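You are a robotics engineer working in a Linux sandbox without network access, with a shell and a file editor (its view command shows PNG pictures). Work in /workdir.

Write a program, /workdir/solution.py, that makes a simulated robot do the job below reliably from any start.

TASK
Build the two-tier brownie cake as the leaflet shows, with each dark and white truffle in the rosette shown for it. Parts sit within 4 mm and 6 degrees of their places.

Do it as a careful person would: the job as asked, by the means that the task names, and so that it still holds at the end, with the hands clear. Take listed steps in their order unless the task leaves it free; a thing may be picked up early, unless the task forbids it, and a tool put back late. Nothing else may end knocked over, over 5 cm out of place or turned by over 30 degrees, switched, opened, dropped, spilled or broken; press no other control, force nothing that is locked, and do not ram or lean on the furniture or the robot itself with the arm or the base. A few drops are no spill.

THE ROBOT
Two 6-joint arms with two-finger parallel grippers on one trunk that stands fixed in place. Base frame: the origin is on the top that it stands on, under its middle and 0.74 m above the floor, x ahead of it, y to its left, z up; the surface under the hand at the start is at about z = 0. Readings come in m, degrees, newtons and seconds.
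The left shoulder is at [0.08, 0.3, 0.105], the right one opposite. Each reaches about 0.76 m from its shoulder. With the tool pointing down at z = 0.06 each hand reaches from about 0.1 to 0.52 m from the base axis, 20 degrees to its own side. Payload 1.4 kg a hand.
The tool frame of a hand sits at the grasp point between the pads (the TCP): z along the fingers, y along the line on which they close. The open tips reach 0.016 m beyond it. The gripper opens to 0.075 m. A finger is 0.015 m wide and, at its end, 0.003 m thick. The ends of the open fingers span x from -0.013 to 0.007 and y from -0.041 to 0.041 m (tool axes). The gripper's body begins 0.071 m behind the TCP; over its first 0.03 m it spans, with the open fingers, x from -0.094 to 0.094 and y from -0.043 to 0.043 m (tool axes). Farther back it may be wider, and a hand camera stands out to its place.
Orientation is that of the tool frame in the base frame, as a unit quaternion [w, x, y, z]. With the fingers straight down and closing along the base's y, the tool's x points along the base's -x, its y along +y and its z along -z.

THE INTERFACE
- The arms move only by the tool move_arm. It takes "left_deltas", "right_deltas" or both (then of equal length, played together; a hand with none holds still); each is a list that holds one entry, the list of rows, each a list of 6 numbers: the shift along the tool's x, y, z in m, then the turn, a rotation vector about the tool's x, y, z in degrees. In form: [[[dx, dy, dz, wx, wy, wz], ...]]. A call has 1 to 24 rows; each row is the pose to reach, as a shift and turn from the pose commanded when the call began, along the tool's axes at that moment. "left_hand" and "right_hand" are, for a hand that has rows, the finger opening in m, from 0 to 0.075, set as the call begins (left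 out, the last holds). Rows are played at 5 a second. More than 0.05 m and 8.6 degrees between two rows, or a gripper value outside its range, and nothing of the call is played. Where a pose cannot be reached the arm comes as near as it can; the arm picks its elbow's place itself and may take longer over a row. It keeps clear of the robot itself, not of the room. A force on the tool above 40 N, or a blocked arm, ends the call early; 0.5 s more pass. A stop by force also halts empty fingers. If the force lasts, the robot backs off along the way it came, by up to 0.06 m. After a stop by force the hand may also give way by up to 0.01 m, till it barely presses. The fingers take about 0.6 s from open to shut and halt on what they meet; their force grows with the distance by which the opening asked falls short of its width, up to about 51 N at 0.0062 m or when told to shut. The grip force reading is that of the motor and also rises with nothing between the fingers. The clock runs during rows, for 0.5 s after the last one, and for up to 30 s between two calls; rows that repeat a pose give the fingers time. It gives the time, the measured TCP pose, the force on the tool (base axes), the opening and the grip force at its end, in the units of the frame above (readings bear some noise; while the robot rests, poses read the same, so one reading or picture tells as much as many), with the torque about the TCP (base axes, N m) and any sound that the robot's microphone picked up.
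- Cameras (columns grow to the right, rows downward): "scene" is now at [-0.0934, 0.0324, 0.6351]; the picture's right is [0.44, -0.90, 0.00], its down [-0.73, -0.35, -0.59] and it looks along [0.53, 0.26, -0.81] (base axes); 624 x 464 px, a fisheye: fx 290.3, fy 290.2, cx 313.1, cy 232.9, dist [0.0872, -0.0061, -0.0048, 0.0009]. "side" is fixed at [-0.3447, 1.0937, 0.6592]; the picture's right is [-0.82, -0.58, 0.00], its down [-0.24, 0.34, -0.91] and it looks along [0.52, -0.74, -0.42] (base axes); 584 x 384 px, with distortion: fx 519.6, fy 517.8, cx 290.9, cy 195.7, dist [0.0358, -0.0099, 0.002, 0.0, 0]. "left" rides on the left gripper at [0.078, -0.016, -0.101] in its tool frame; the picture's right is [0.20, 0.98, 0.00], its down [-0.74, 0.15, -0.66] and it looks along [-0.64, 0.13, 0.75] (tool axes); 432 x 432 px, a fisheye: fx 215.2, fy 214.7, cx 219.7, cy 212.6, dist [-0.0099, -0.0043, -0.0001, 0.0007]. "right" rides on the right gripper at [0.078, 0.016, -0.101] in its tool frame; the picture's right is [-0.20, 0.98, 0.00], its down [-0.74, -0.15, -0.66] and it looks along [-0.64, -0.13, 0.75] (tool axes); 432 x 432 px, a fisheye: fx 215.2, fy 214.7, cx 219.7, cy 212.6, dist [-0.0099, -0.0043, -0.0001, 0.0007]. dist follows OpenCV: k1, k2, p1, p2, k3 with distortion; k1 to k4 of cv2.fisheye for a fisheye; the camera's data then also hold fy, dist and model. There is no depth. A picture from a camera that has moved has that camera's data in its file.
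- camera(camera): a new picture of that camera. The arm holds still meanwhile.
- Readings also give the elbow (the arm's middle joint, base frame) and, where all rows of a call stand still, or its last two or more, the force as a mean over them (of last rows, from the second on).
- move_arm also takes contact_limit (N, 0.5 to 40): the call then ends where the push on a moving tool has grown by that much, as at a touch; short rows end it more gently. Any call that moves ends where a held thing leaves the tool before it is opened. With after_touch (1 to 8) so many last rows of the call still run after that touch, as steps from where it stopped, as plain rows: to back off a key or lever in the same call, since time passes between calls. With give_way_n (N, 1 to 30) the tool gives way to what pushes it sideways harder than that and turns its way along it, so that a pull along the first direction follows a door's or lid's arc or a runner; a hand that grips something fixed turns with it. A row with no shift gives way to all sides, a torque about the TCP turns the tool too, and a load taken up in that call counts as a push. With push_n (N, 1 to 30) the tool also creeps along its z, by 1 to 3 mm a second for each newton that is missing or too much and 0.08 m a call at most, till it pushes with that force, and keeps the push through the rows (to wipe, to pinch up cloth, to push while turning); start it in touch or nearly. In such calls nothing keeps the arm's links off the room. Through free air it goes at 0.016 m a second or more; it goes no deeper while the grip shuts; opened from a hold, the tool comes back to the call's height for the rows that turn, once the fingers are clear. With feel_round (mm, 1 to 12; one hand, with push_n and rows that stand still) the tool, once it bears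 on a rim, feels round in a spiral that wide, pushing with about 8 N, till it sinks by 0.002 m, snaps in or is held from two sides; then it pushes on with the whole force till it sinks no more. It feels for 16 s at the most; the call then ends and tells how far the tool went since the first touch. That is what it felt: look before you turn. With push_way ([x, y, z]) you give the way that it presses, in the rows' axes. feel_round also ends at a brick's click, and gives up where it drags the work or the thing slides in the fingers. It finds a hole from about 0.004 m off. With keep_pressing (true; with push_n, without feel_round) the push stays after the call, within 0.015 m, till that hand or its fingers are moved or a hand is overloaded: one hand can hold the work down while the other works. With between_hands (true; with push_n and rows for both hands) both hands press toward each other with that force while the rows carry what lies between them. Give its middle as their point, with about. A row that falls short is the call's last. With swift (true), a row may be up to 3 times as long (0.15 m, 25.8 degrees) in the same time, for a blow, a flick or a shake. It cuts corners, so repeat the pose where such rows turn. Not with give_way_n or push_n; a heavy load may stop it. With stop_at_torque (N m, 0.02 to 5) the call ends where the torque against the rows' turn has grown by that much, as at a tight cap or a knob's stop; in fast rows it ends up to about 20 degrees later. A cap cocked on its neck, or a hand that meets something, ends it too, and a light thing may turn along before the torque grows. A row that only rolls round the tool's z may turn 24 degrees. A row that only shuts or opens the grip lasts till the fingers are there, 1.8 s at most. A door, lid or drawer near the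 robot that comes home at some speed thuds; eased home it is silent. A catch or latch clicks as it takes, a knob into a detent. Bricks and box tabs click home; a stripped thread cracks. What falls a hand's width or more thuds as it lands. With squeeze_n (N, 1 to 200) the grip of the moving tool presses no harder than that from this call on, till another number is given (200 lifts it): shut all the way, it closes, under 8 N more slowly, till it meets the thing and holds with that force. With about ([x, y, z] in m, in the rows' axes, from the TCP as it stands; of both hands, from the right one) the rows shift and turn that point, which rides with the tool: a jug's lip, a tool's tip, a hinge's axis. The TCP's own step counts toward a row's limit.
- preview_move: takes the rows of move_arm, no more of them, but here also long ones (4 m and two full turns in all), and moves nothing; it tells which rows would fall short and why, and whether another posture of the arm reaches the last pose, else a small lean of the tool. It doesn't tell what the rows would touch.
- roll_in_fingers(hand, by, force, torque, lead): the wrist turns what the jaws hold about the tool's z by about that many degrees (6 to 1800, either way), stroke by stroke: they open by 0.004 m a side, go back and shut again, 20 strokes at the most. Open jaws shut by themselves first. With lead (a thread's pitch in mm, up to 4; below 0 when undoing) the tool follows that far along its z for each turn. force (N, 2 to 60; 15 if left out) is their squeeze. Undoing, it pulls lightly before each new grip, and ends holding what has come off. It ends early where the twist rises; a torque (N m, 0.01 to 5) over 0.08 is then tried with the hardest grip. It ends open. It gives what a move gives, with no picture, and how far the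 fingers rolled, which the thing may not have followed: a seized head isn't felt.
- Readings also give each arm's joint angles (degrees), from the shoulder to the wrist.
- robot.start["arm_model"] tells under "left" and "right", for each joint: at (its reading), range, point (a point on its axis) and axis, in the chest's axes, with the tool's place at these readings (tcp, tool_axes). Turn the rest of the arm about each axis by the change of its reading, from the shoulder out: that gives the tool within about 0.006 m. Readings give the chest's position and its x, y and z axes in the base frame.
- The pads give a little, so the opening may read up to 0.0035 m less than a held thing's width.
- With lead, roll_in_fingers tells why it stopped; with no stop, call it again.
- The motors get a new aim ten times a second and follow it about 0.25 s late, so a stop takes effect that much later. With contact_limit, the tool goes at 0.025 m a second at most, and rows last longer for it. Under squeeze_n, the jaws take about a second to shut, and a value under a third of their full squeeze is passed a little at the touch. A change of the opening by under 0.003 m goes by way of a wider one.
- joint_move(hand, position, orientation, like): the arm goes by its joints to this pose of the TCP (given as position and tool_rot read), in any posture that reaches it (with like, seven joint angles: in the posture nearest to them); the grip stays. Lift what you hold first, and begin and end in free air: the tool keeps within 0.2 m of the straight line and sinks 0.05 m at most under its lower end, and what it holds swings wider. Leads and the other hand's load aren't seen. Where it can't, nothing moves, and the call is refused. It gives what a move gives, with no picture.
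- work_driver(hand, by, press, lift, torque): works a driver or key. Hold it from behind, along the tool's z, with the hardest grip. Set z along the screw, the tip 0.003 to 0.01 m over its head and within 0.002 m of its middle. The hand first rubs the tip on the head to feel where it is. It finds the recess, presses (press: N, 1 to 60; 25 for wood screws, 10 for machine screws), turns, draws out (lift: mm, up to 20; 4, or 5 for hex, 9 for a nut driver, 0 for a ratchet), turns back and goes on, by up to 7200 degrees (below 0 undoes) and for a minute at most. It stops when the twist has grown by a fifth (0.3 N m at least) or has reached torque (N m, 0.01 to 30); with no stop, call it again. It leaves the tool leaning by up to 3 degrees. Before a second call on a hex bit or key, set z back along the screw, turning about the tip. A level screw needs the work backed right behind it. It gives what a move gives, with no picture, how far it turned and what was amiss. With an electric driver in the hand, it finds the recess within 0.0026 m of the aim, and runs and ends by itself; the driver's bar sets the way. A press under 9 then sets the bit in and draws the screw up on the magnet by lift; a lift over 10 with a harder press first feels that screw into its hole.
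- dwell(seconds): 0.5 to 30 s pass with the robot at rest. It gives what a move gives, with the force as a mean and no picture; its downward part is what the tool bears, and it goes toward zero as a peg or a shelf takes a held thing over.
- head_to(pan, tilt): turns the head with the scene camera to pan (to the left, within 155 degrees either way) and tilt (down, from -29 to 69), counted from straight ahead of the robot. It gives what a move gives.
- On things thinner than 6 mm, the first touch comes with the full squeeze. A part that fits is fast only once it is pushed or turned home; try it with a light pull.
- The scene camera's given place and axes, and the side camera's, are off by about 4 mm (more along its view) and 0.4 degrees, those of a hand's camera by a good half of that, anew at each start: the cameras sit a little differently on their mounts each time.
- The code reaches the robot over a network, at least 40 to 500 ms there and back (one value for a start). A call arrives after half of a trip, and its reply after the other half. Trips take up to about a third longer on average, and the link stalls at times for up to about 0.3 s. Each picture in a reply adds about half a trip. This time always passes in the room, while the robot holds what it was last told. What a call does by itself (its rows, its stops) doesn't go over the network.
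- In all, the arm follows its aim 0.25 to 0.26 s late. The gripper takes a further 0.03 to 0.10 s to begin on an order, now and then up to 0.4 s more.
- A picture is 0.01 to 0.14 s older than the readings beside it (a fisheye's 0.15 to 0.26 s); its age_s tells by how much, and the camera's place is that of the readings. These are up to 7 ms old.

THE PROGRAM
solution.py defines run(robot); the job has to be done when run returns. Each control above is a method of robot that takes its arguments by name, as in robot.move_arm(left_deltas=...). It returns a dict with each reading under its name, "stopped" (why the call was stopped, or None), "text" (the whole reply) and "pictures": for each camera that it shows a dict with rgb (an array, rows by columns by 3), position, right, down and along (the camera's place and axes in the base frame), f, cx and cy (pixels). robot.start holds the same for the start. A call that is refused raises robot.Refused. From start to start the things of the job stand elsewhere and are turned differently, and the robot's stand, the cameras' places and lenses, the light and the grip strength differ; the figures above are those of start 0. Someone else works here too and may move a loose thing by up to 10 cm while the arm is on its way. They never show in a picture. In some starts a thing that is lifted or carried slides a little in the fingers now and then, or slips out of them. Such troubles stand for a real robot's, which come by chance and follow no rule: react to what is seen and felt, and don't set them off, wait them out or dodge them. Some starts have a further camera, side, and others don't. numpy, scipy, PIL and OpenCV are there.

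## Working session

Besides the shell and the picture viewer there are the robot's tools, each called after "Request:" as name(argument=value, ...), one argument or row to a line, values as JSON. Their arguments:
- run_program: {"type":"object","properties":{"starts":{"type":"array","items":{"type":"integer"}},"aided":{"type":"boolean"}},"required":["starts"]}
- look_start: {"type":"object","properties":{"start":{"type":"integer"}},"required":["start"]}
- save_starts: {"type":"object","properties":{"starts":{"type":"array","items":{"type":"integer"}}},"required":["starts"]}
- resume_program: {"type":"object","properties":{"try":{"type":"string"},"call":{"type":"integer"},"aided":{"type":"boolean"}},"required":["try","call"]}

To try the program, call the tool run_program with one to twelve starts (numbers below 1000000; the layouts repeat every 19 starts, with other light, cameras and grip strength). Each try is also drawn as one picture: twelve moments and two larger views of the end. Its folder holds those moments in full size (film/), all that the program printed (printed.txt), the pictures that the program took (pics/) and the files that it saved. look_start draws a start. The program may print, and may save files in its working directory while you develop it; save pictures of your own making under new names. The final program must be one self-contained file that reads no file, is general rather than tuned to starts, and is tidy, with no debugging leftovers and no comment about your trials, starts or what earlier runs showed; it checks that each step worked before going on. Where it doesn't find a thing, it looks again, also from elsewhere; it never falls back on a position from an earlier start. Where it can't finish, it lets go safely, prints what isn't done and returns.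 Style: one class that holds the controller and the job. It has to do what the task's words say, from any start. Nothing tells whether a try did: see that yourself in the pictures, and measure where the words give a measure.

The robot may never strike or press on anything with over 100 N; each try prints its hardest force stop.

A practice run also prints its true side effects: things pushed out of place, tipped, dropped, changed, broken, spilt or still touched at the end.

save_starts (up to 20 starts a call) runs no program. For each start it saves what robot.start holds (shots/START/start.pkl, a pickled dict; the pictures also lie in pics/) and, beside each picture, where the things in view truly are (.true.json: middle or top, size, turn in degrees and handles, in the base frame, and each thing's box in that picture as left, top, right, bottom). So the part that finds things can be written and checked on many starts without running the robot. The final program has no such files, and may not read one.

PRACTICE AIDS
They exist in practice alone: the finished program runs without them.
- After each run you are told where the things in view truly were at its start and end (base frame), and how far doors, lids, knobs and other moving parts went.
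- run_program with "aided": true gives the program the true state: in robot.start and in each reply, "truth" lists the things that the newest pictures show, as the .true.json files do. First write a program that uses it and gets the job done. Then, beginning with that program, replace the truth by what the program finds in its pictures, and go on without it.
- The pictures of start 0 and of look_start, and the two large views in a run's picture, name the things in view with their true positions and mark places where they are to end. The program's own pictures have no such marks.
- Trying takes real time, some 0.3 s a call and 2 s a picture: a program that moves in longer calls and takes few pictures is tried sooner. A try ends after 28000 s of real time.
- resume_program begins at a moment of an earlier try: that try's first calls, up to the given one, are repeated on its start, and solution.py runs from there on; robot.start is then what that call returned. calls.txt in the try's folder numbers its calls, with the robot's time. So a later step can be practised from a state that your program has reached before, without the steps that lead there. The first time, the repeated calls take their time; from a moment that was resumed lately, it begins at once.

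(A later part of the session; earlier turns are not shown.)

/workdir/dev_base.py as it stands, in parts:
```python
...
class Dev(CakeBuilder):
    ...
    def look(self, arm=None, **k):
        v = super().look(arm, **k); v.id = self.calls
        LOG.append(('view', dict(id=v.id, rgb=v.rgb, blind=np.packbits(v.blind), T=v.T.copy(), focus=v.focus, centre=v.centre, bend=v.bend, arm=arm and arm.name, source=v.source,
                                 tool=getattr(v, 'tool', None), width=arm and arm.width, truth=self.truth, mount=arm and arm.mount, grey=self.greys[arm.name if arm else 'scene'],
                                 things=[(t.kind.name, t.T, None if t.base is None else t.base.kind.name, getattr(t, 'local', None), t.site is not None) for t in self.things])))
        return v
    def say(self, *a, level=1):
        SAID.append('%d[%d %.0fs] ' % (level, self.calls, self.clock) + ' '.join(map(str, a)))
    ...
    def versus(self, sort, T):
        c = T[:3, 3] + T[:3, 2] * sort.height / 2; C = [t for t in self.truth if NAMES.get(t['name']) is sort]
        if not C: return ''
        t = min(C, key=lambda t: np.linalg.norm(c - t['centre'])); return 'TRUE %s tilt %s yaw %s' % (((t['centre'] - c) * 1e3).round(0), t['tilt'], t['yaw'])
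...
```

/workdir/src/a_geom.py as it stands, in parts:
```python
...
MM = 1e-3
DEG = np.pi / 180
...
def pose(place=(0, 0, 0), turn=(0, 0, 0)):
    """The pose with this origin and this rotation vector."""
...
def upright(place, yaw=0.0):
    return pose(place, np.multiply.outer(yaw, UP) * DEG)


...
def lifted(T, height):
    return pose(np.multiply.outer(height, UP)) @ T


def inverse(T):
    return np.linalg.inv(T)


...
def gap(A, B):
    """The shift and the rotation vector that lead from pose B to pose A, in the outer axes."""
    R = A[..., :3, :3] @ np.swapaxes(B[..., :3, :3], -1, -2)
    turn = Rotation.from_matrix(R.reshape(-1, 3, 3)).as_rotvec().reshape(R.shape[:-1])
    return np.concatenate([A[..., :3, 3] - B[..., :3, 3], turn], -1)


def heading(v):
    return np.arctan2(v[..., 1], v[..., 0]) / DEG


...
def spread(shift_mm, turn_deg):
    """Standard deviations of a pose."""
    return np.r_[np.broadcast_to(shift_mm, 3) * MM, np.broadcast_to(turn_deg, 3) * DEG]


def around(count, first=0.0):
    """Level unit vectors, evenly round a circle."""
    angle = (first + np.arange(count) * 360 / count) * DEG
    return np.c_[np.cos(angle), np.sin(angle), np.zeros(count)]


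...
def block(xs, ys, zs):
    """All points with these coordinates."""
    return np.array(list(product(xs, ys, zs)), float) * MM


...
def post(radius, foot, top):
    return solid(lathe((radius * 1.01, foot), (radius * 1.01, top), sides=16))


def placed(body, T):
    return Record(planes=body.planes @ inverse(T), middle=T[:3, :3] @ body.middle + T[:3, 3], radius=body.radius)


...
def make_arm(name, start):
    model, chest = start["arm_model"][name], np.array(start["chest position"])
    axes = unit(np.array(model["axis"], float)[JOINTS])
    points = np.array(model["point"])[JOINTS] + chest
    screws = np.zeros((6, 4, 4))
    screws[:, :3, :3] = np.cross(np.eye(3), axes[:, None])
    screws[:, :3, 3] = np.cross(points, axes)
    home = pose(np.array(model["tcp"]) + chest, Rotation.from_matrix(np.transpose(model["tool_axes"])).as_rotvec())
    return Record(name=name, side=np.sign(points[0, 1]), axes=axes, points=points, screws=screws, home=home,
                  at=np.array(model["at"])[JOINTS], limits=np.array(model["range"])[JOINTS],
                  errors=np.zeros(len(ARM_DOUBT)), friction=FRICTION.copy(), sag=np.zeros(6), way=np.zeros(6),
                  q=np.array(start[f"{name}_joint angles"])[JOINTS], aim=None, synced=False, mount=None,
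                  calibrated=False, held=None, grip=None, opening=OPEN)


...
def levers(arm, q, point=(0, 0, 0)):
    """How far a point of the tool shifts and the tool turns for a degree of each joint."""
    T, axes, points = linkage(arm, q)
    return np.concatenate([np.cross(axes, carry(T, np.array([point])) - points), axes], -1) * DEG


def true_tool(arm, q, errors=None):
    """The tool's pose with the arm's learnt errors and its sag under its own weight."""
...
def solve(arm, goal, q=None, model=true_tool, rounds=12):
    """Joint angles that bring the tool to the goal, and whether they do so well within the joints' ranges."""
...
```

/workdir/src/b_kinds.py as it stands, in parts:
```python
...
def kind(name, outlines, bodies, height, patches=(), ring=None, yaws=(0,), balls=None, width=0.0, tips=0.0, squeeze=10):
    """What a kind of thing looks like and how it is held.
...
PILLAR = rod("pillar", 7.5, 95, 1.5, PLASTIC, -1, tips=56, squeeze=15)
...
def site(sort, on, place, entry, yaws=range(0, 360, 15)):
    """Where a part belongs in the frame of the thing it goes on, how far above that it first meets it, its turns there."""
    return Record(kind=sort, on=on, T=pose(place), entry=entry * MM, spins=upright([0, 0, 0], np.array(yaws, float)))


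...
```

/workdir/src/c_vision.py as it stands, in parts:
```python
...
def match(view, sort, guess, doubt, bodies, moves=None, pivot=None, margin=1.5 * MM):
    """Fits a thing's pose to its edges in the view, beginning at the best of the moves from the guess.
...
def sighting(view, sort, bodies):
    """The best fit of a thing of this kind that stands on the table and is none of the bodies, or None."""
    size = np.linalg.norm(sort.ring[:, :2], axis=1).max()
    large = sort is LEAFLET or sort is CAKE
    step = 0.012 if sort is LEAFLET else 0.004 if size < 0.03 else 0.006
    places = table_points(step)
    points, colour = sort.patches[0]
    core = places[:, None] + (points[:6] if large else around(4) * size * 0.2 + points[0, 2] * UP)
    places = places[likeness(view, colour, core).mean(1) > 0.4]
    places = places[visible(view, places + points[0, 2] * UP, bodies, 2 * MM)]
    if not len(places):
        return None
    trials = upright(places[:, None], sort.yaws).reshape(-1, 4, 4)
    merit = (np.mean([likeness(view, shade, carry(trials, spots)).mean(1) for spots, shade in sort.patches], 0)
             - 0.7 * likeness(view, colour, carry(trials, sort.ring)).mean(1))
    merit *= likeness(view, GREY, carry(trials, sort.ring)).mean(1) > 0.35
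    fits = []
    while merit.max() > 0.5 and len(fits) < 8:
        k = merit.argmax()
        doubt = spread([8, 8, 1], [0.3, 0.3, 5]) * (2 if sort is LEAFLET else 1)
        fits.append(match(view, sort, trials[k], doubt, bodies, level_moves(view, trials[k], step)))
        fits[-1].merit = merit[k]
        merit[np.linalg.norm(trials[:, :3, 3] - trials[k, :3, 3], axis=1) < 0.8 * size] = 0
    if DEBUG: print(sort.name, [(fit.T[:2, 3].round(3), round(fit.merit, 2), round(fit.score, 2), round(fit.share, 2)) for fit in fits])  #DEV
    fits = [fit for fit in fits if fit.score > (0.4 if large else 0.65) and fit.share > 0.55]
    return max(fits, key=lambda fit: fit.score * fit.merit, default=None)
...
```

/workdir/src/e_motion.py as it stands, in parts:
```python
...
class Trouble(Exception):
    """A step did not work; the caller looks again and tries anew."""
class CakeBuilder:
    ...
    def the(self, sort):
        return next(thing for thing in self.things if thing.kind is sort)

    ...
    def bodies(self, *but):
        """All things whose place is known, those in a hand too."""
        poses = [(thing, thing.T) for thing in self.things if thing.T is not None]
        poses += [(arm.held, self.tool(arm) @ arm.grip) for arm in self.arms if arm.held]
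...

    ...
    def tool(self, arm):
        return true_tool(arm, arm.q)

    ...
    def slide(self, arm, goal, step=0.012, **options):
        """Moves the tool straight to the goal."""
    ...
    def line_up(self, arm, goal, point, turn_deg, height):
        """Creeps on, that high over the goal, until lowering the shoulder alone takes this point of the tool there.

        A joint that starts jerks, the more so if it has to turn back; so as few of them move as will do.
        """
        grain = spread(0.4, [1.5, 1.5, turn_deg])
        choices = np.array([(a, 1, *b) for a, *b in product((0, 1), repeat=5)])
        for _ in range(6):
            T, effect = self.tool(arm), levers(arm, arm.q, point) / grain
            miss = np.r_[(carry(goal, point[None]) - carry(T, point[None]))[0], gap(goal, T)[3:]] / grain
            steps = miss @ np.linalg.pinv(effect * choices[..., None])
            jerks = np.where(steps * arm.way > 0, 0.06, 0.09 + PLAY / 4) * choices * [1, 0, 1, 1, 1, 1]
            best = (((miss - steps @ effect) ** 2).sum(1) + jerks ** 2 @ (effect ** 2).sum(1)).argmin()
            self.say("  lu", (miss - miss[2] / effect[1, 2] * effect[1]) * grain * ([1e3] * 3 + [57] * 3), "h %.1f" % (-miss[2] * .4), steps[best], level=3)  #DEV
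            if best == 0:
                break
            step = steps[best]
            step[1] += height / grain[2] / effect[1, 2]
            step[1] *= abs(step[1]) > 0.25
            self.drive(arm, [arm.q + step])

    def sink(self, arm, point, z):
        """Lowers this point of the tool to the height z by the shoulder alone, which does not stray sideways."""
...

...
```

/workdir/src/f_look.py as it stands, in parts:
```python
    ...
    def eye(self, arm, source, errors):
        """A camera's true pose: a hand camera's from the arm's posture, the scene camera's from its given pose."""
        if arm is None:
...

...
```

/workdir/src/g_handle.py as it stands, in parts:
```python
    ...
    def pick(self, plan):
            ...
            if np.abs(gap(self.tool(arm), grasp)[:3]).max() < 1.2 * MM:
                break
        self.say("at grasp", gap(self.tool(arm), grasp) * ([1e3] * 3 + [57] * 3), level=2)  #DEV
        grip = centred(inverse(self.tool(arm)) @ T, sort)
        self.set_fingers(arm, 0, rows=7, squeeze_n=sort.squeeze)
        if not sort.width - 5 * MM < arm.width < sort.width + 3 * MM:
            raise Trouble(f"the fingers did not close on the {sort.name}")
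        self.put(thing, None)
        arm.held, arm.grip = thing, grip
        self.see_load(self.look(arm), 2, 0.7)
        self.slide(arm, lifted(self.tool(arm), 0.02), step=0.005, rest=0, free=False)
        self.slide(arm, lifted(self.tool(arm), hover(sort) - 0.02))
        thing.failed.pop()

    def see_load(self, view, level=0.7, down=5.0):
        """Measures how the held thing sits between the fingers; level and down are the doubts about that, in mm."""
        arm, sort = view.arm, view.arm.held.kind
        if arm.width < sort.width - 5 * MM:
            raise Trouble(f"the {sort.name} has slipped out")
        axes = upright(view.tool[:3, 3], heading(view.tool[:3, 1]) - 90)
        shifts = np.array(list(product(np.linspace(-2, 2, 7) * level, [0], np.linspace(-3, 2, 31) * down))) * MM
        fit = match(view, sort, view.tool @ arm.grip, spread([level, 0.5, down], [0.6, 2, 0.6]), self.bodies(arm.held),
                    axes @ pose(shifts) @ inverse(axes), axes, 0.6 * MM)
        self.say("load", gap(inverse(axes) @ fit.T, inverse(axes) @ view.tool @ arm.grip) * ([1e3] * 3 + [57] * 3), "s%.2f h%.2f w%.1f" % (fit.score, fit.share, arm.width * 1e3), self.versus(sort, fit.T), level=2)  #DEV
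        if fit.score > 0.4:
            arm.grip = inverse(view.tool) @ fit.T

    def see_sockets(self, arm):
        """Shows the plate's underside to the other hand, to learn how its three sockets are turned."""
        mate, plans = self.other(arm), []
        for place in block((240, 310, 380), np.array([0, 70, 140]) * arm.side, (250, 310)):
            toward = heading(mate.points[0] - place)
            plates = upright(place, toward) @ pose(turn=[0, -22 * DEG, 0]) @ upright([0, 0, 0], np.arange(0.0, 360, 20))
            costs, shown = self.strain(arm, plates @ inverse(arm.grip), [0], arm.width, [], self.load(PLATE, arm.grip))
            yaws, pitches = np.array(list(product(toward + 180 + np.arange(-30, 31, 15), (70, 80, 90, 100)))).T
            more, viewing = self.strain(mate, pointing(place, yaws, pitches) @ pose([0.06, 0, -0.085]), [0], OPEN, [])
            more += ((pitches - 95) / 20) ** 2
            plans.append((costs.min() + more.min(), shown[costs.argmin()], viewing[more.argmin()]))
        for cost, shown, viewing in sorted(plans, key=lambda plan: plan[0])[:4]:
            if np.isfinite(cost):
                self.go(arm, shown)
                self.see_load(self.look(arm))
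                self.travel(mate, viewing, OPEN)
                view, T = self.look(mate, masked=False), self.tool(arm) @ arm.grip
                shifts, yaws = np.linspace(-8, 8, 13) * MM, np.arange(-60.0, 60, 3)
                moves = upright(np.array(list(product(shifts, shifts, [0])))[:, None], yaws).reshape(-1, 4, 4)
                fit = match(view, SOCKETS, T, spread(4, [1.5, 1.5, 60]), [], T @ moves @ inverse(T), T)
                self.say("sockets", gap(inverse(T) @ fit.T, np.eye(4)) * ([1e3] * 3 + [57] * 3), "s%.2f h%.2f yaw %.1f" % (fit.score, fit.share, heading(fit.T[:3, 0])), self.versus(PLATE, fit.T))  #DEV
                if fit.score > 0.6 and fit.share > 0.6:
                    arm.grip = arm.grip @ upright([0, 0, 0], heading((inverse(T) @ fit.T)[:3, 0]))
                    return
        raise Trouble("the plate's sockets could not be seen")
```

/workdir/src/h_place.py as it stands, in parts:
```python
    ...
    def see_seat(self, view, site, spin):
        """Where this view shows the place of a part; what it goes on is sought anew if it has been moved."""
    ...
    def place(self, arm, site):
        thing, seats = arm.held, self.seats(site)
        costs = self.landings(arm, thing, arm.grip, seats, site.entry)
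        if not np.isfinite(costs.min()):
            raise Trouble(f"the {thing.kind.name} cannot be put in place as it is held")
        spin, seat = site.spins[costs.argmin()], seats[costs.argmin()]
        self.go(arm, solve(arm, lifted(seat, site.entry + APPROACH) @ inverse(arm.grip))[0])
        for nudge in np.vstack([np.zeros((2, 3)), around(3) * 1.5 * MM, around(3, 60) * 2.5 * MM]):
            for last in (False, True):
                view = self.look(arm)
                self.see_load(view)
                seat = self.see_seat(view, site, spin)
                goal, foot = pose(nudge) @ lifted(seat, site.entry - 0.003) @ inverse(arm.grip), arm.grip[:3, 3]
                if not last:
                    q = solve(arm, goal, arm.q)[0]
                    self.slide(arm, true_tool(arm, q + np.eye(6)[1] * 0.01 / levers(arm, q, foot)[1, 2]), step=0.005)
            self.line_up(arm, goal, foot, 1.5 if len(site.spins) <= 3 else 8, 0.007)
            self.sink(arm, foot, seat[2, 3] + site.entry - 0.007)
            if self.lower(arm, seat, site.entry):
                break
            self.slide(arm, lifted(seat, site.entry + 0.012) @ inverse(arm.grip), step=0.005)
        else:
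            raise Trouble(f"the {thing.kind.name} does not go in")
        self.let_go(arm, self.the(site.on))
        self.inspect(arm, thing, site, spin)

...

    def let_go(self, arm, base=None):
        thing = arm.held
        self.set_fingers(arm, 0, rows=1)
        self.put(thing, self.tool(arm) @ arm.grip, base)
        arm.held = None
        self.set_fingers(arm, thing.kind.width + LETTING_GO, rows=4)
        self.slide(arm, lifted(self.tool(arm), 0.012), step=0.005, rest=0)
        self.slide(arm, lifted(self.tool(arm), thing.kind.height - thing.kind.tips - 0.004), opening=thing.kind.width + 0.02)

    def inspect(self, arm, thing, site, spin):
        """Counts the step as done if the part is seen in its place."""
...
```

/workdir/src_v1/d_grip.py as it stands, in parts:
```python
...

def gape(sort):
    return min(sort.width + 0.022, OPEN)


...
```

View /workdir/v/m.png

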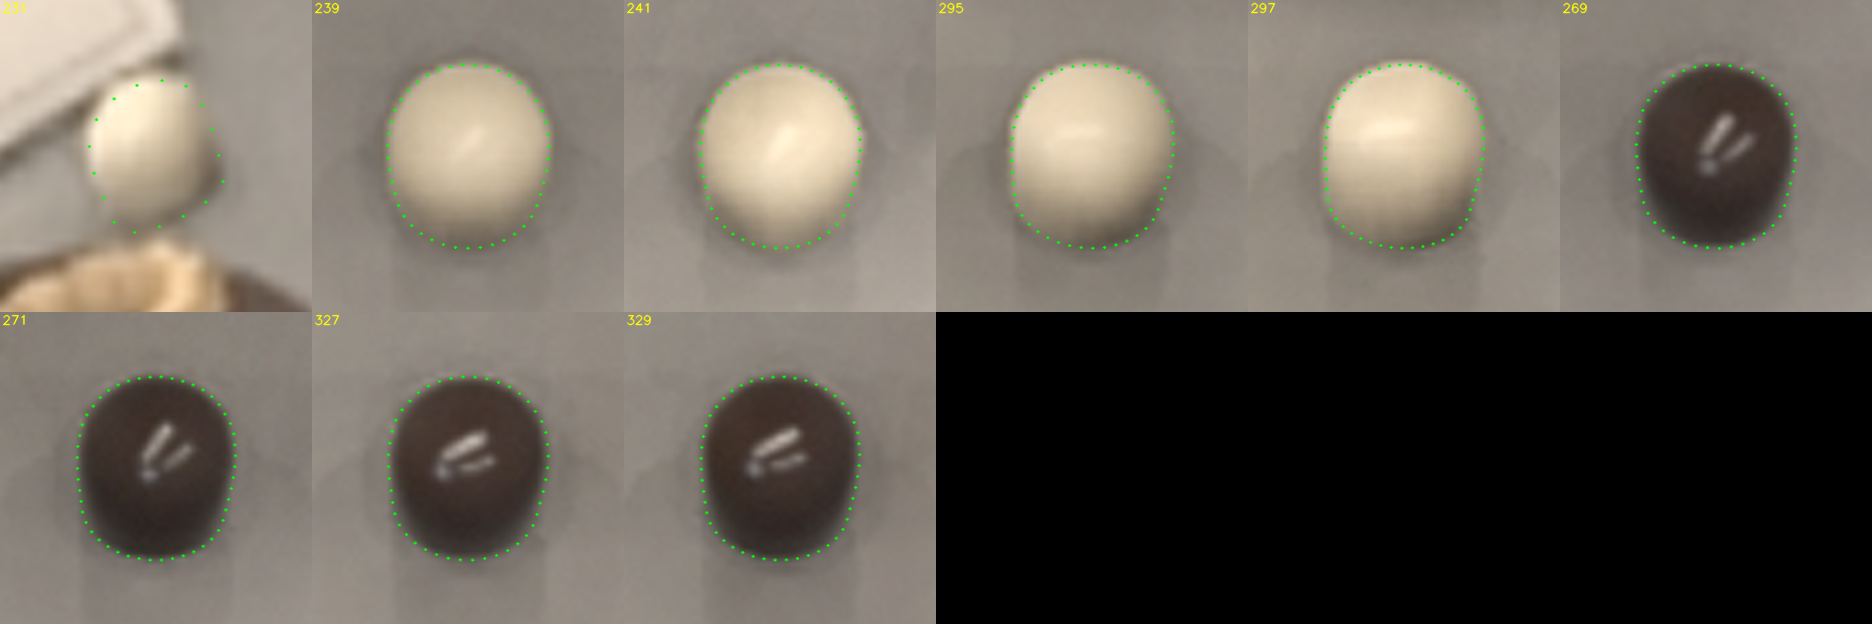

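```bash
cd /workdir && python - <<'EOF'
import re
def sub(f,a,b,n=1):
    s=open(f).read(); assert a in s,(f,a); open(f,'w').write(s.replace(a,b,n))
g='src/g_handle.py'
s=open(g).read(); i=s.index('    def see_load'); j=s.index('    def see_sockets')
s=s[:i]+'''    def see_load(self, view, pressed=False):
        """Measures how the held thing sits between the fingers.

        One camera cannot tell a slide downward from a shift toward it. So the fit keeps close to the grip
        as it was taken, unless the thing has clearly slid, or was pressed on something and may have swung.
        """
        arm, sort = view.arm, view.arm.held.kind
        if arm.width < sort.width - 5 * MM:
            raise Trouble(f"the {sort.name} has slipped out")
        axes = upright(view.tool[:3, 3], heading(view.tool[:3, 1]) - 90)

        def fit(level, down, swing, shifts, swings=(0,)):
            T = view.tool @ arm.taken
            moves = pose(block(shifts[0], (0,), shifts[1])[:, None], np.outer(swings, [0, DEG, 0])).reshape(-1, 4, 4)
            shade = [placed(SHADED_TOP, T)] if sort is PILLAR else []
            found = match(view, sort, T, spread([level, 0.5, down], [0.6, swing, 0.6]), self.bodies(arm.held) + shade,
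                          axes @ moves @ inverse(axes), axes, 0.6 * MM)
            self.say("  load", gap(inverse(axes) @ found.T, inverse(axes) @ T) * ([1e3] * 3 + [57] * 3), "s%.2f h%.2f w%.1f" % (found.score, found.share, arm.width * 1e3), self.versus(sort, found.T), level=2)  #DEV
            return found

        near = np.arange(-3, 3.1, 0.5)
        best = fit(3, 0.7, 5, (2 * near, [0]), 2 * near) if pressed else fit(1.2, 1, 1.5, (near, [0]))
        if not pressed:
            slid = fit(0.5, 8, 0.5, ([0], np.arange(-20, 0, 0.5)))
            if (view.tool @ arm.taken - slid.T)[2, 3] > 3.5 * MM and slid.score > max(best.score - 0.05, 0.5):
                self.say("SLID", (view.tool @ arm.taken - slid.T)[2, 3] * 1e3)  #DEV
                best, pressed = slid, True
        if best.score > 0.4:
            arm.grip = inverse(view.tool) @ best.T
            arm.taken = arm.grip if pressed else arm.taken

'''+s[j:]
s=s.replace('''        arm.held, arm.grip = thing, grip
        self.see_load(self.look(arm), 2, 0.7)
''','''        arm.held, arm.grip, arm.taken = thing, grip, grip
''').replace('''                    arm.grip = arm.grip @ upright([0, 0, 0], heading((inverse(T) @ fit.T)[:3, 0]))
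''','''                    spin = upright([0, 0, 0], heading((inverse(T) @ fit.T)[:3, 0]))
                    arm.grip, arm.taken = arm.grip @ spin, arm.taken @ spin
''')
open(g,'w').write(s)
sub('src/a_geom.py','held=None, grip=None,','held=None, grip=None, taken=None,')
sub('src/d_grip.py','''

def gape''','''SEATED = 0.0045         # it is in if it comes to rest no higher than this over its seat
SHADED_TOP = post(12, 78, 110)      # of a held pillar; in the hand's shadow its edge is not to be trusted


def gape''')
h='src/h_place.py'
s=open(h).read(); i=s.index('        for nudge in np.vstack'); j=s.index('    def let_go')
s=s[:i]+'''        for attempt, nudge in enumerate(np.vstack([np.zeros((2, 3)), around(3) * 1.5 * MM, around(3, 60) * 2.5 * MM])):
            for last in (False, True):
                view = self.look(arm)
                self.see_load(view, pressed=attempt > 0 and not last)
                seat = self.see_seat(view, site, spin)
                goal, foot = pose(nudge) @ lifted(seat, site.entry - 0.003) @ inverse(arm.grip), arm.grip[:3, 3]
                if not last:
                    q = solve(arm, goal, arm.q)[0]
                    self.slide(arm, true_tool(arm, q + np.eye(6)[1] * 0.01 / levers(arm, q, foot)[1, 2]), step=0.005)
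            self.line_up(arm, goal, foot, 1.5 if len(site.spins) <= 3 else 8, 0.007)
            self.sink(arm, foot, seat[2, 3] + site.entry - 0.007)
            height = self.lower(arm, seat, site.entry)
            self.say("seat" if height < SEATED else "BLOCKED", (self.tool(arm) @ arm.grip - seat)[:3, 3] * 1e3)  #DEV
            if height < SEATED:
                break
            # It stands on the rim, which tells how high its foot really is in the hand.
            error = height - site.entry + MM
            arm.taken = arm.grip = inverse(self.tool(arm)) @ lifted(self.tool(arm) @ arm.grip, -0.7 * error * (abs(error) < 0.009))
            self.slide(arm, lifted(seat, site.entry + 0.012) @ inverse(arm.grip), step=0.005)
        else:
            raise Trouble(f"the {thing.kind.name} does not go in")
        self.let_go(arm, self.the(site.on))
        self.inspect(arm, thing, site, spin)

    def lower(self, arm, seat, entry):
        """Lowers the load step by step till it bears; only well past the rim it pushes on. Returns its height then."""
        def height():
            return (self.tool(arm) @ arm.grip)[2, 3] - seat[2, 3]

        stalls = 0
        self.say("sunk", (self.tool(arm) @ arm.grip - seat)[:3, 3] * 1e3, level=2)  #DEV
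        while -0.002 < height() < entry - 0.0025 and stalls < (3 if SEATED < height() < entry - 0.01 else 1):
            before = height()
            depth = max(before - 0.007 - 0.004 * stalls, -0.005)
            self.slide(arm, lifted(seat, depth) @ inverse(arm.grip), step=0.0035, free=False)
            self.say("  down", (self.tool(arm) @ arm.grip - seat)[:3, 3] * 1e3, level=3)  #DEV
            stalls = stalls + 1 if before - height() < 0.002 else 0
        return height()

'''+s[j:]
open(h,'w').write(s)
sub('src/e_motion.py','''            if best == 0:
                break
''','''            if best == 0 or np.linalg.norm(miss - steps[0] @ effect) < 1.5:
                break
''')
sub('src/c_vision.py','while merit.max() > 0.5 and','while merit.max() > (0.5 if large else 0.7) and')
EOF
./mk.sh dev_base.py && python t17.py 2>&1 | tail -45
```

```text
Traceback (most recent call last):
  File "/workdir/t17.py", line 6, in <module>
    save('m',grid(ims[:4],2))
             ~~~~^^^^^^^^^^^
  File "/workdir/tl.py", line 10, in grid
    h=max(i.shape[0] for i in ims);w=max(i.shape[1] for i in ims)
ValueError: max() iterable argument is empty
```

```bash
cd /workdir && cat t17.py t19.py; python t17.py $(seq 0 39) 2>&1 | tail -45
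```

```text
from dv2 import *
import time,sys
ims=[]
for st in map(int,sys.argv[1:]):
    b=off(st); b.level=2 if len(sys.argv)<4 else 1; t0=time.time(); v=b.look(); b.review(v); print(st,report(b,truths(st)),'%.1fs'%(time.time()-t0)); ims.append(draw(b,v))
save('m',grid(ims[:4],2))
from dv2 import *
ims=[]
for r,st in ((9,0),(9,12),(9,14),(10,0),(10,6),(10,9),(13,0),(13,6),(13,9),(12,3)):
    try: L=Log(r,st); i=[i for i,v in L.views.items() if v['arm'] is None][0]
    except Exception as e: continue
    b=off(st); b.level=1; v=logged(b,L,i); b.review(v); print(r,st,report(b,truths(st)))
    if r==13 and st!=6: ims.append(draw(b,v))
# coverage
pic=b.pics; G=table_points(.01,(-.06,.7),(-.75,.85))+[0,0,.01]; cov=[]
for sw in (0,-60,50):
    for a in b.arms: a.q=PARKED+np.eye(6)[0]*sw; a.errors*=0
    v=b.look(); cov.append(visible(v,G,[]).reshape(76,160)); print(sw,b.room(b.arms[0],b.arms[0].q,OPEN),b.tool(b.arms[0])[:3,3])
m=cv2.resize(np.dstack(cov)[::-1,::-1].astype(np.uint8)*255,None,fx=5.8,fy=5.8,interpolation=0)
for st in range(19):
    for t in truths(st): x,y=t['centre'][:2]; cv2.circle(m,(int((.85-y)*580),int((.7-x)*580)),3,(128,128,128),-1)
save('m',grid(ims+[m],2))
3  4 -pilla 4 -coffe 3 -brown 1 3 3 4 3 -dark  - - - 3 3 1.4s
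4  5 -pilla -tier  3 6 6 5 4 -white 5 -white 5 - - - 4 4 1.5s
5  6 -pilla -tier  6 8 -brown 9 5 3 7 3 6 - - - 5 5 1.3s
6  8 7 8 6 -brown 5 7 7 8 -white 8 8 8 8 8 7 1.5s
7  1 3 4 4 -brown 2 4 1 4 3 2 3 3 3 3 3 1.4s
8  8 -tier  11 10 -brown 9 11 10 10 -white 10 9 9 9 11 12 1.3s
9  2 -candl -tier  -coffe -iced  3 3 5 3 4 -white 3 2 2 2 - - 1.2s
10  -leafl 3 -pilla -tier  3 2 2 3 4 4 3 -white 3 - - - 3 4 1.3s
11  -leafl 9 -pilla -tier  7 7 -brown 8 8 -white 8 -white 8 - - - 7 7 1.3s
12  9 -tier  11 12 8 9 12 10 12 10 13 9 9 9 12 12 1.3s
13  3 -pilla 2 4 6 -brown 5 4 3 2 -white 1 - - - 2 3 1.3s
14  3 4 5 9 7 5 7 5 6 6 6 7 7 7 7 7 1.5s
15  9 -pilla -tier  10 12 -brown 10 12 9 11 10 10 - - - 12 11 1.3s
16  5 5 -coffe 4 -brown 4 5 4 4 -white 4 7 7 7 5 5 1.4s
17  6 -pilla -tier  5 4 -brown 6 6 5 5 -white 5 - - - 4 5 1.3s
18  4 -pilla -tier  5 7 5 5 4 5 5 -white 4 - - - 5 5 1.4s
19  5 -pilla -tier  -coffe 3 -brown 1 5 2 3 -white 3 - - - 3 3 1.3s
20  2 -pilla -tier  1 1 -brown 2 0 0 1 2 0 - - - 1 0 1.4s
21  -leafl -cake -pilla -tier  13 8 13 6 6 8 11 -white -dark  - - - 9 9 1.2s
22  6 -pilla 8 -coffe 3 -brown 5 3 4 5 5 -dark  - - - 4 4 1.5s
23  2 -pilla -tier  2 3 2 3 2 -white 2 3 1 - - - 3 3 1.4s
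24  -leafl 4 -pilla -tier  6 8 -brown 5 5 7 6 6 6 - - - 6 6 1.1s
25  7 4 8 6 -brown 9 5 -white 6 -white 4 6 5 5 7 7 1.3s
26  5 6 4 4 -brown 7 4 5 4 -white 5 6 6 6 5 5 1.2s
27  8 -tier  8 9 -brown 6 9 6 7 7 9 9 10 11 8 8 1.2s
28  2 -tier  -coffe -iced  0 2 1 -white 2 -white 2 1 1 2 1 3 1.2s
29  3 -pilla -tier  3 3 4 -white 3 -white 3 -white 3 - - - 3 3 1.1s
30  -leafl 5 -pilla -tier  6 7 -brown 8 8 -white 7 -white -dark  - - - 7 7 1.1s
31  6 -tier  7 8 -brown 8 7 6 8 -white 9 8 8 8 8 8 1.2s
32  4 -pilla 1 3 1 -brown 4 3 5 3 4 2 - - - 2 2 1.1s
33  2 3 2 3 1 1 2 2 1 1 2 2 2 2 1 1 1.1s
34  0 -pilla -tier  2 6 -brown 1 1 0 1 0 2 - - - 2 3 1.1s
35  -leafl 2 -tier  -coffe 4 -brown 2 3 2 3 -white 3 4 4 3 3 4 1.2s
36  5 -pilla -tier  7 7 -brown 6 8 7 6 -white 8 - - - 8 7 1.1s
37  8 -pilla -tier  10 14 8 11 10 10 10 11 10 - - - 12 12 1.1s
38  1 -pilla -tier  -coffe 5 -brown 2 2 -white 3 -white 3 - - - 3 3 1.1s
Traceback (most recent call last):
  File "/workdir/t17.py", line 5, in <module>
    b=off(st); b.level=2 if len(sys.argv)<4 else 1; t0=time.time(); v=b.look(); b.review(v); print(st,report(b,truths(st)),'%.1fs'%(time.time()-t0)); ims.append(draw(b,v))
  File "/workdir/dv2.py", line 9, in off
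    s=tl.load(st); b=Off(Record(start=s,Refused=Refused)); b.pics=s['pictures']; return b
  File "/workdir/tl.py", line 3, in load
    def load(s): return pickle.load(open(f'/workdir/shots/{s}/start.pkl','rb'))
                                    ~~~~^^^^^^^^^^^^^^^^^^^^^^^^^^^^^^^^^^^^^^
FileNotFoundError: [Errno 2] No such file or directory: '/workdir/shots/39/start.pkl'
```

Request:
run_program(
  starts=[39,41,44,47],
  aided=true,
)

```text
start 39: the program ran to its end; ended at 904 s after 407 calls; force stops 0; side effects: pc plate is still touched; picture: runs/016_start39/film.png
truly, at the start (base frame, m): glazed brownie cake middle [0.319, 0.134, 0.031], turned -87.0 degrees; cake pillar middle [0.46, 0.46, 0.052], turned -90.0 degrees; cake pillar middle [0.46, 0.415, 0.052], turned -90.0 degrees; cake pillar middle [0.46, 0.37, 0.052], turned -90.0 degrees; tier plate middle [0.269, 0.354, 0.031], turned 94.0 degrees; brownie layer middle [0.269, 0.474, 0.01], turned 25.0 degrees; coffee sponge layer middle [0.5, 0.089, 0.01], turned -106.0 degrees; iced top layer middle [0.227, -0.312, 0.013], turned -119.0 degrees; pink candle middle [0.385, -0.195, 0.039], turned -90.0 degrees; chocolate plaque middle [0.385, -0.244, 0.022], turned -90.0 degrees; dark truffle middle [0.344, -0.088, 0.011], turned -60.0 degrees; white truffle middle [0.119, 0.035, 0.011], turned 129.0 degrees; dark truffle middle [0.132, -0.172, 0.011], turned -57.0 degrees; white truffle middle [0.167, -0.066, 0.011], turned 26.0 degrees; dark truffle middle [0.465, -0.318, 0.011], turned -2.0 degrees; white truffle middle [0.495, -0.02, 0.011], turned 97.0 degrees
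truly, at the end (base frame, m): glazed brownie cake middle [0.319, 0.134, 0.031], turned -87.0 degrees; cake pillar middle [0.303, 0.104, 0.064], turned -162.0 degrees; cake pillar middle [0.301, 0.162, 0.064], turned -178.0 degrees; cake pillar middle [0.351, 0.135, 0.064], turned -177.0 degrees; tier plate middle [0.291, 0.351, 0.184], turned 83.0 degrees; brownie layer middle [0.269, 0.474, 0.01], turned 25.0 degrees; coffee sponge layer middle [0.5, 0.089, 0.01], turned -106.0 degrees; iced top layer middle [0.227, -0.312, 0.013], turned -119.0 degrees; pink candle middle [0.385, -0.195, 0.039], turned -90.0 degrees; chocolate plaque middle [0.232, 0.125, 0.07], turned -88.0 degrees; dark truffle middle [0.315, 0.21, 0.063], turned -54.0 degrees; white truffle middle [0.25, 0.169, 0.063], turned 176.0 degrees; dark truffle middle [0.385, 0.099, 0.063], turned -11.0 degrees; white truffle middle [0.321, 0.058, 0.063], turned 53.0 degrees; dark truffle middle [0.254, 0.093, 0.063], turned 46.0 degrees; white truffle middle [0.382, 0.175, 0.063], turned 114.0 degrees
Not done: tier plate, brownie layer, coffee sponge layer, iced top layer, candle
1[407 903s] cpu 35 troubles 8

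start 41: the program ran to its end; ended at 622 s after 283 calls; force stops 0; side effects: none; picture: runs/016_start41/film.png
truly, at the start (base frame, m): glazed brownie cake middle [0.343, 0.054, 0.031], turned -90.0 degrees; cake pillar middle [0.46, 0.36, 0.052], turned -90.0 degrees; cake pillar middle [0.46, 0.315, 0.052], turned -90.0 degrees; cake pillar middle [0.46, 0.27, 0.052], turned -90.0 degrees; tier plate middle [0.243, 0.294, 0.031], turned -145.0 degrees; brownie layer middle [0.627, 0.328, 0.01], turned 7.0 degrees; coffee sponge layer middle [0.553, -0.314, 0.01], turned -5.0 degrees; iced top layer middle [0.443, -0.149, 0.013], turned 117.0 degrees; pink candle middle [0.385, -0.295, 0.039], turned -90.0 degrees; chocolate plaque middle [0.385, -0.344, 0.022], turned -90.0 degrees; dark truffle middle [0.507, 0.066, 0.011], turned -177.0 degrees; white truffle middle [0.176, -0.249, 0.011], turned 91.0 degrees; dark truffle middle [0.298, -0.341, 0.011], turned -20.0 degrees; white truffle middle [0.432, -0.247, 0.011], turned 96.0 degrees; dark truffle middle [0.255, -0.38, 0.011], turned 0.0 degrees; white truffle middle [0.189, -0.127, 0.011], turned -83.0 degrees
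truly, at the end (base frame, m): glazed brownie cake middle [0.343, 0.054, 0.031], turned -90.0 degrees; cake pillar middle [0.375, 0.055, 0.064], turned 165.0 degrees; cake pillar middle [0.326, 0.083, 0.064], turned 166.0 degrees; cake pillar middle [0.326, 0.026, 0.064], turned -135.0 degrees; tier plate middle [0.243, 0.294, 0.031], turned -145.0 degrees; brownie layer middle [0.627, 0.328, 0.01], turned 7.0 degrees; coffee sponge layer middle [0.553, -0.314, 0.01], turned -5.0 degrees; iced top layer middle [0.443, -0.149, 0.013], turned 117.0 degrees; pink candle middle [0.385, -0.295, 0.039], turned -90.0 degrees; chocolate plaque middle [0.385, -0.344, 0.022], turned -90.0 degrees; dark truffle middle [0.343, 0.13, 0.063], turned -158.0 degrees; white truffle middle [0.176, -0.249, 0.011], turned 91.0 degrees; dark truffle middle [0.408, 0.018, 0.063], turned -18.0 degrees; white truffle middle [0.409, 0.092, 0.063], turned 134.0 degrees; dark truffle middle [0.255, -0.38, 0.011], turned 0.0 degrees; white truffle middle [0.343, -0.023, 0.063], turned -48.0 degrees
Not done: white truffle, dark truffle, plaque, tier plate, brownie layer, coffee sponge layer, iced top layer, candle
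1[283 622s] cpu 20 troubles 6

start 44: the program ran to its end; ended at 765 s after 363 calls; force stops 0; side effects: pc plate is still touched; picture: runs/016_start44/film.png
truly, at the start (base frame, m): glazed brownie cake middle [0.252, 0.06, 0.031], turned -95.0 degrees; cake pillar middle [0.36, 0.36, 0.052], turned -90.0 degrees; cake pillar middle [0.36, 0.315, 0.052], turned -90.0 degrees; cake pillar middle [0.36, 0.27, 0.052], turned -90.0 degrees; tier plate middle [0.215, 0.266, 0.031], turned 87.0 degrees; brownie layer middle [0.455, 0.372, 0.01], turned 163.0 degrees; coffee sponge layer middle [0.51, -0.272, 0.01], turned 52.0 degrees; iced top layer middle [0.383, -0.347, 0.013], turned 58.0 degrees; pink candle middle [0.285, -0.295, 0.039], turned -90.0 degrees; chocolate plaque middle [0.285, -0.344, 0.022], turned -90.0 degrees; dark truffle middle [0.063, -0.051, 0.011], turned 21.0 degrees; white truffle middle [0.237, -0.184, 0.011], turned -96.0 degrees; dark truffle middle [0.042, 0.135, 0.011], turned 69.0 degrees; white truffle middle [0.34, -0.267, 0.011], turned 4.0 degrees; dark truffle middle [0.313, -0.102, 0.011], turned 63.0 degrees; white truffle middle [0.336, -0.201, 0.011], turned 19.0 degrees
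truly, at the end (base frame, m): glazed brownie cake middle [0.252, 0.06, 0.031], turned -95.0 degrees; cake pillar middle [0.238, 0.091, 0.064], turned 160.0 degrees; cake pillar middle [0.233, 0.033, 0.064], turned -155.0 degrees; cake pillar middle [0.284, 0.058, 0.064], turned -80.0 degrees; tier plate middle [0.294, 0.348, 0.17], turned 166.0 degrees; brownie layer middle [0.455, 0.372, 0.01], turned 163.0 degrees; coffee sponge layer middle [0.51, -0.272, 0.01], turned 52.0 degrees; iced top layer middle [0.383, -0.347, 0.013], turned 58.0 degrees; pink candle middle [0.285, -0.295, 0.039], turned -90.0 degrees; chocolate plaque middle [0.165, 0.066, 0.07], turned -95.0 degrees; dark truffle middle [0.182, 0.029, 0.063], turned -64.0 degrees; white truffle middle [0.246, -0.015, 0.063], turned -42.0 degrees; dark truffle middle [0.258, 0.136, 0.063], turned -114.0 degrees; white truffle middle [0.19, 0.103, 0.063], turned 94.0 degrees; dark truffle middle [0.313, 0.017, 0.063], turned 26.0 degrees; white truffle middle [0.321, 0.093, 0.063], turned 61.0 degrees
Not done: tier plate, brownie layer, coffee sponge layer, iced top layer, candle
1[363 764s] cpu 29 troubles 6

start 47: the program ran to its end; ended at 1031 s after 527 calls; force stops 0; side effects: none; picture: runs/016_start47/film.png
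truly, at the start (base frame, m): glazed brownie cake middle [0.33, -0.05, 0.031], turned -90.0 degrees; cake pillar middle [0.46, 0.26, 0.052], turned -95.0 degrees; cake pillar middle [0.46, 0.215, 0.052], turned -90.0 degrees; cake pillar middle [0.46, 0.17, 0.052], turned -90.0 degrees; tier plate middle [0.12, 0.102, 0.031], turned 114.0 degrees; brownie layer middle [0.261, 0.149, 0.01], turned -79.0 degrees; coffee sponge layer middle [0.498, -0.43, 0.01], turned -26.0 degrees; iced top layer middle [0.26, -0.449, 0.013], turned -30.0 degrees; pink candle middle [0.385, -0.395, 0.039], turned -90.0 degrees; chocolate plaque middle [0.385, -0.444, 0.022], turned -90.0 degrees; dark truffle middle [0.333, -0.326, 0.011], turned -113.0 degrees; white truffle middle [0.331, -0.257, 0.011], turned 32.0 degrees; dark truffle middle [0.522, -0.197, 0.011], turned -78.0 degrees; white truffle middle [0.467, -0.299, 0.011], turned -73.0 degrees; dark truffle middle [0.488, -0.128, 0.011], turned -72.0 degrees; white truffle middle [0.121, -0.026, 0.011], turned -58.0 degrees
truly, at the end (base frame, m): glazed brownie cake middle [0.33, -0.05, 0.031], turned -90.0 degrees; cake pillar middle [0.314, -0.078, 0.064], turned -154.0 degrees; cake pillar middle [0.314, -0.021, 0.064], turned -90.0 degrees; cake pillar middle [0.363, -0.05, 0.064], turned -76.0 degrees; tier plate middle [0.33, -0.05, 0.133], turned 150.0 degrees; brownie layer middle [0.329, -0.051, 0.126], turned -94.0 degrees; coffee sponge layer middle [0.329, -0.05, 0.146], turned 5.0 degrees; iced top layer middle [0.329, -0.051, 0.169], turned 0.0 degrees; pink candle middle [0.243, -0.004, 0.087], turned -91.0 degrees; chocolate plaque middle [0.243, -0.052, 0.07], turned -90.0 degrees; dark truffle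 middle [0.395, -0.088, 0.063], turned -97.0 degrees; white truffle middle [0.329, -0.125, 0.063], turned 19.0 degrees; dark truffle middle [0.264, -0.088, 0.063], turned -63.0 degrees; white truffle middle [0.264, -0.011, 0.063], turned -29.0 degrees; dark truffle middle [0.33, 0.025, 0.063], turned -39.0 degrees; white truffle middle [0.395, -0.013, 0.063], turned -90.0 degrees
Not done: candle
1[527 1031s] cpu 35 troubles 6
```

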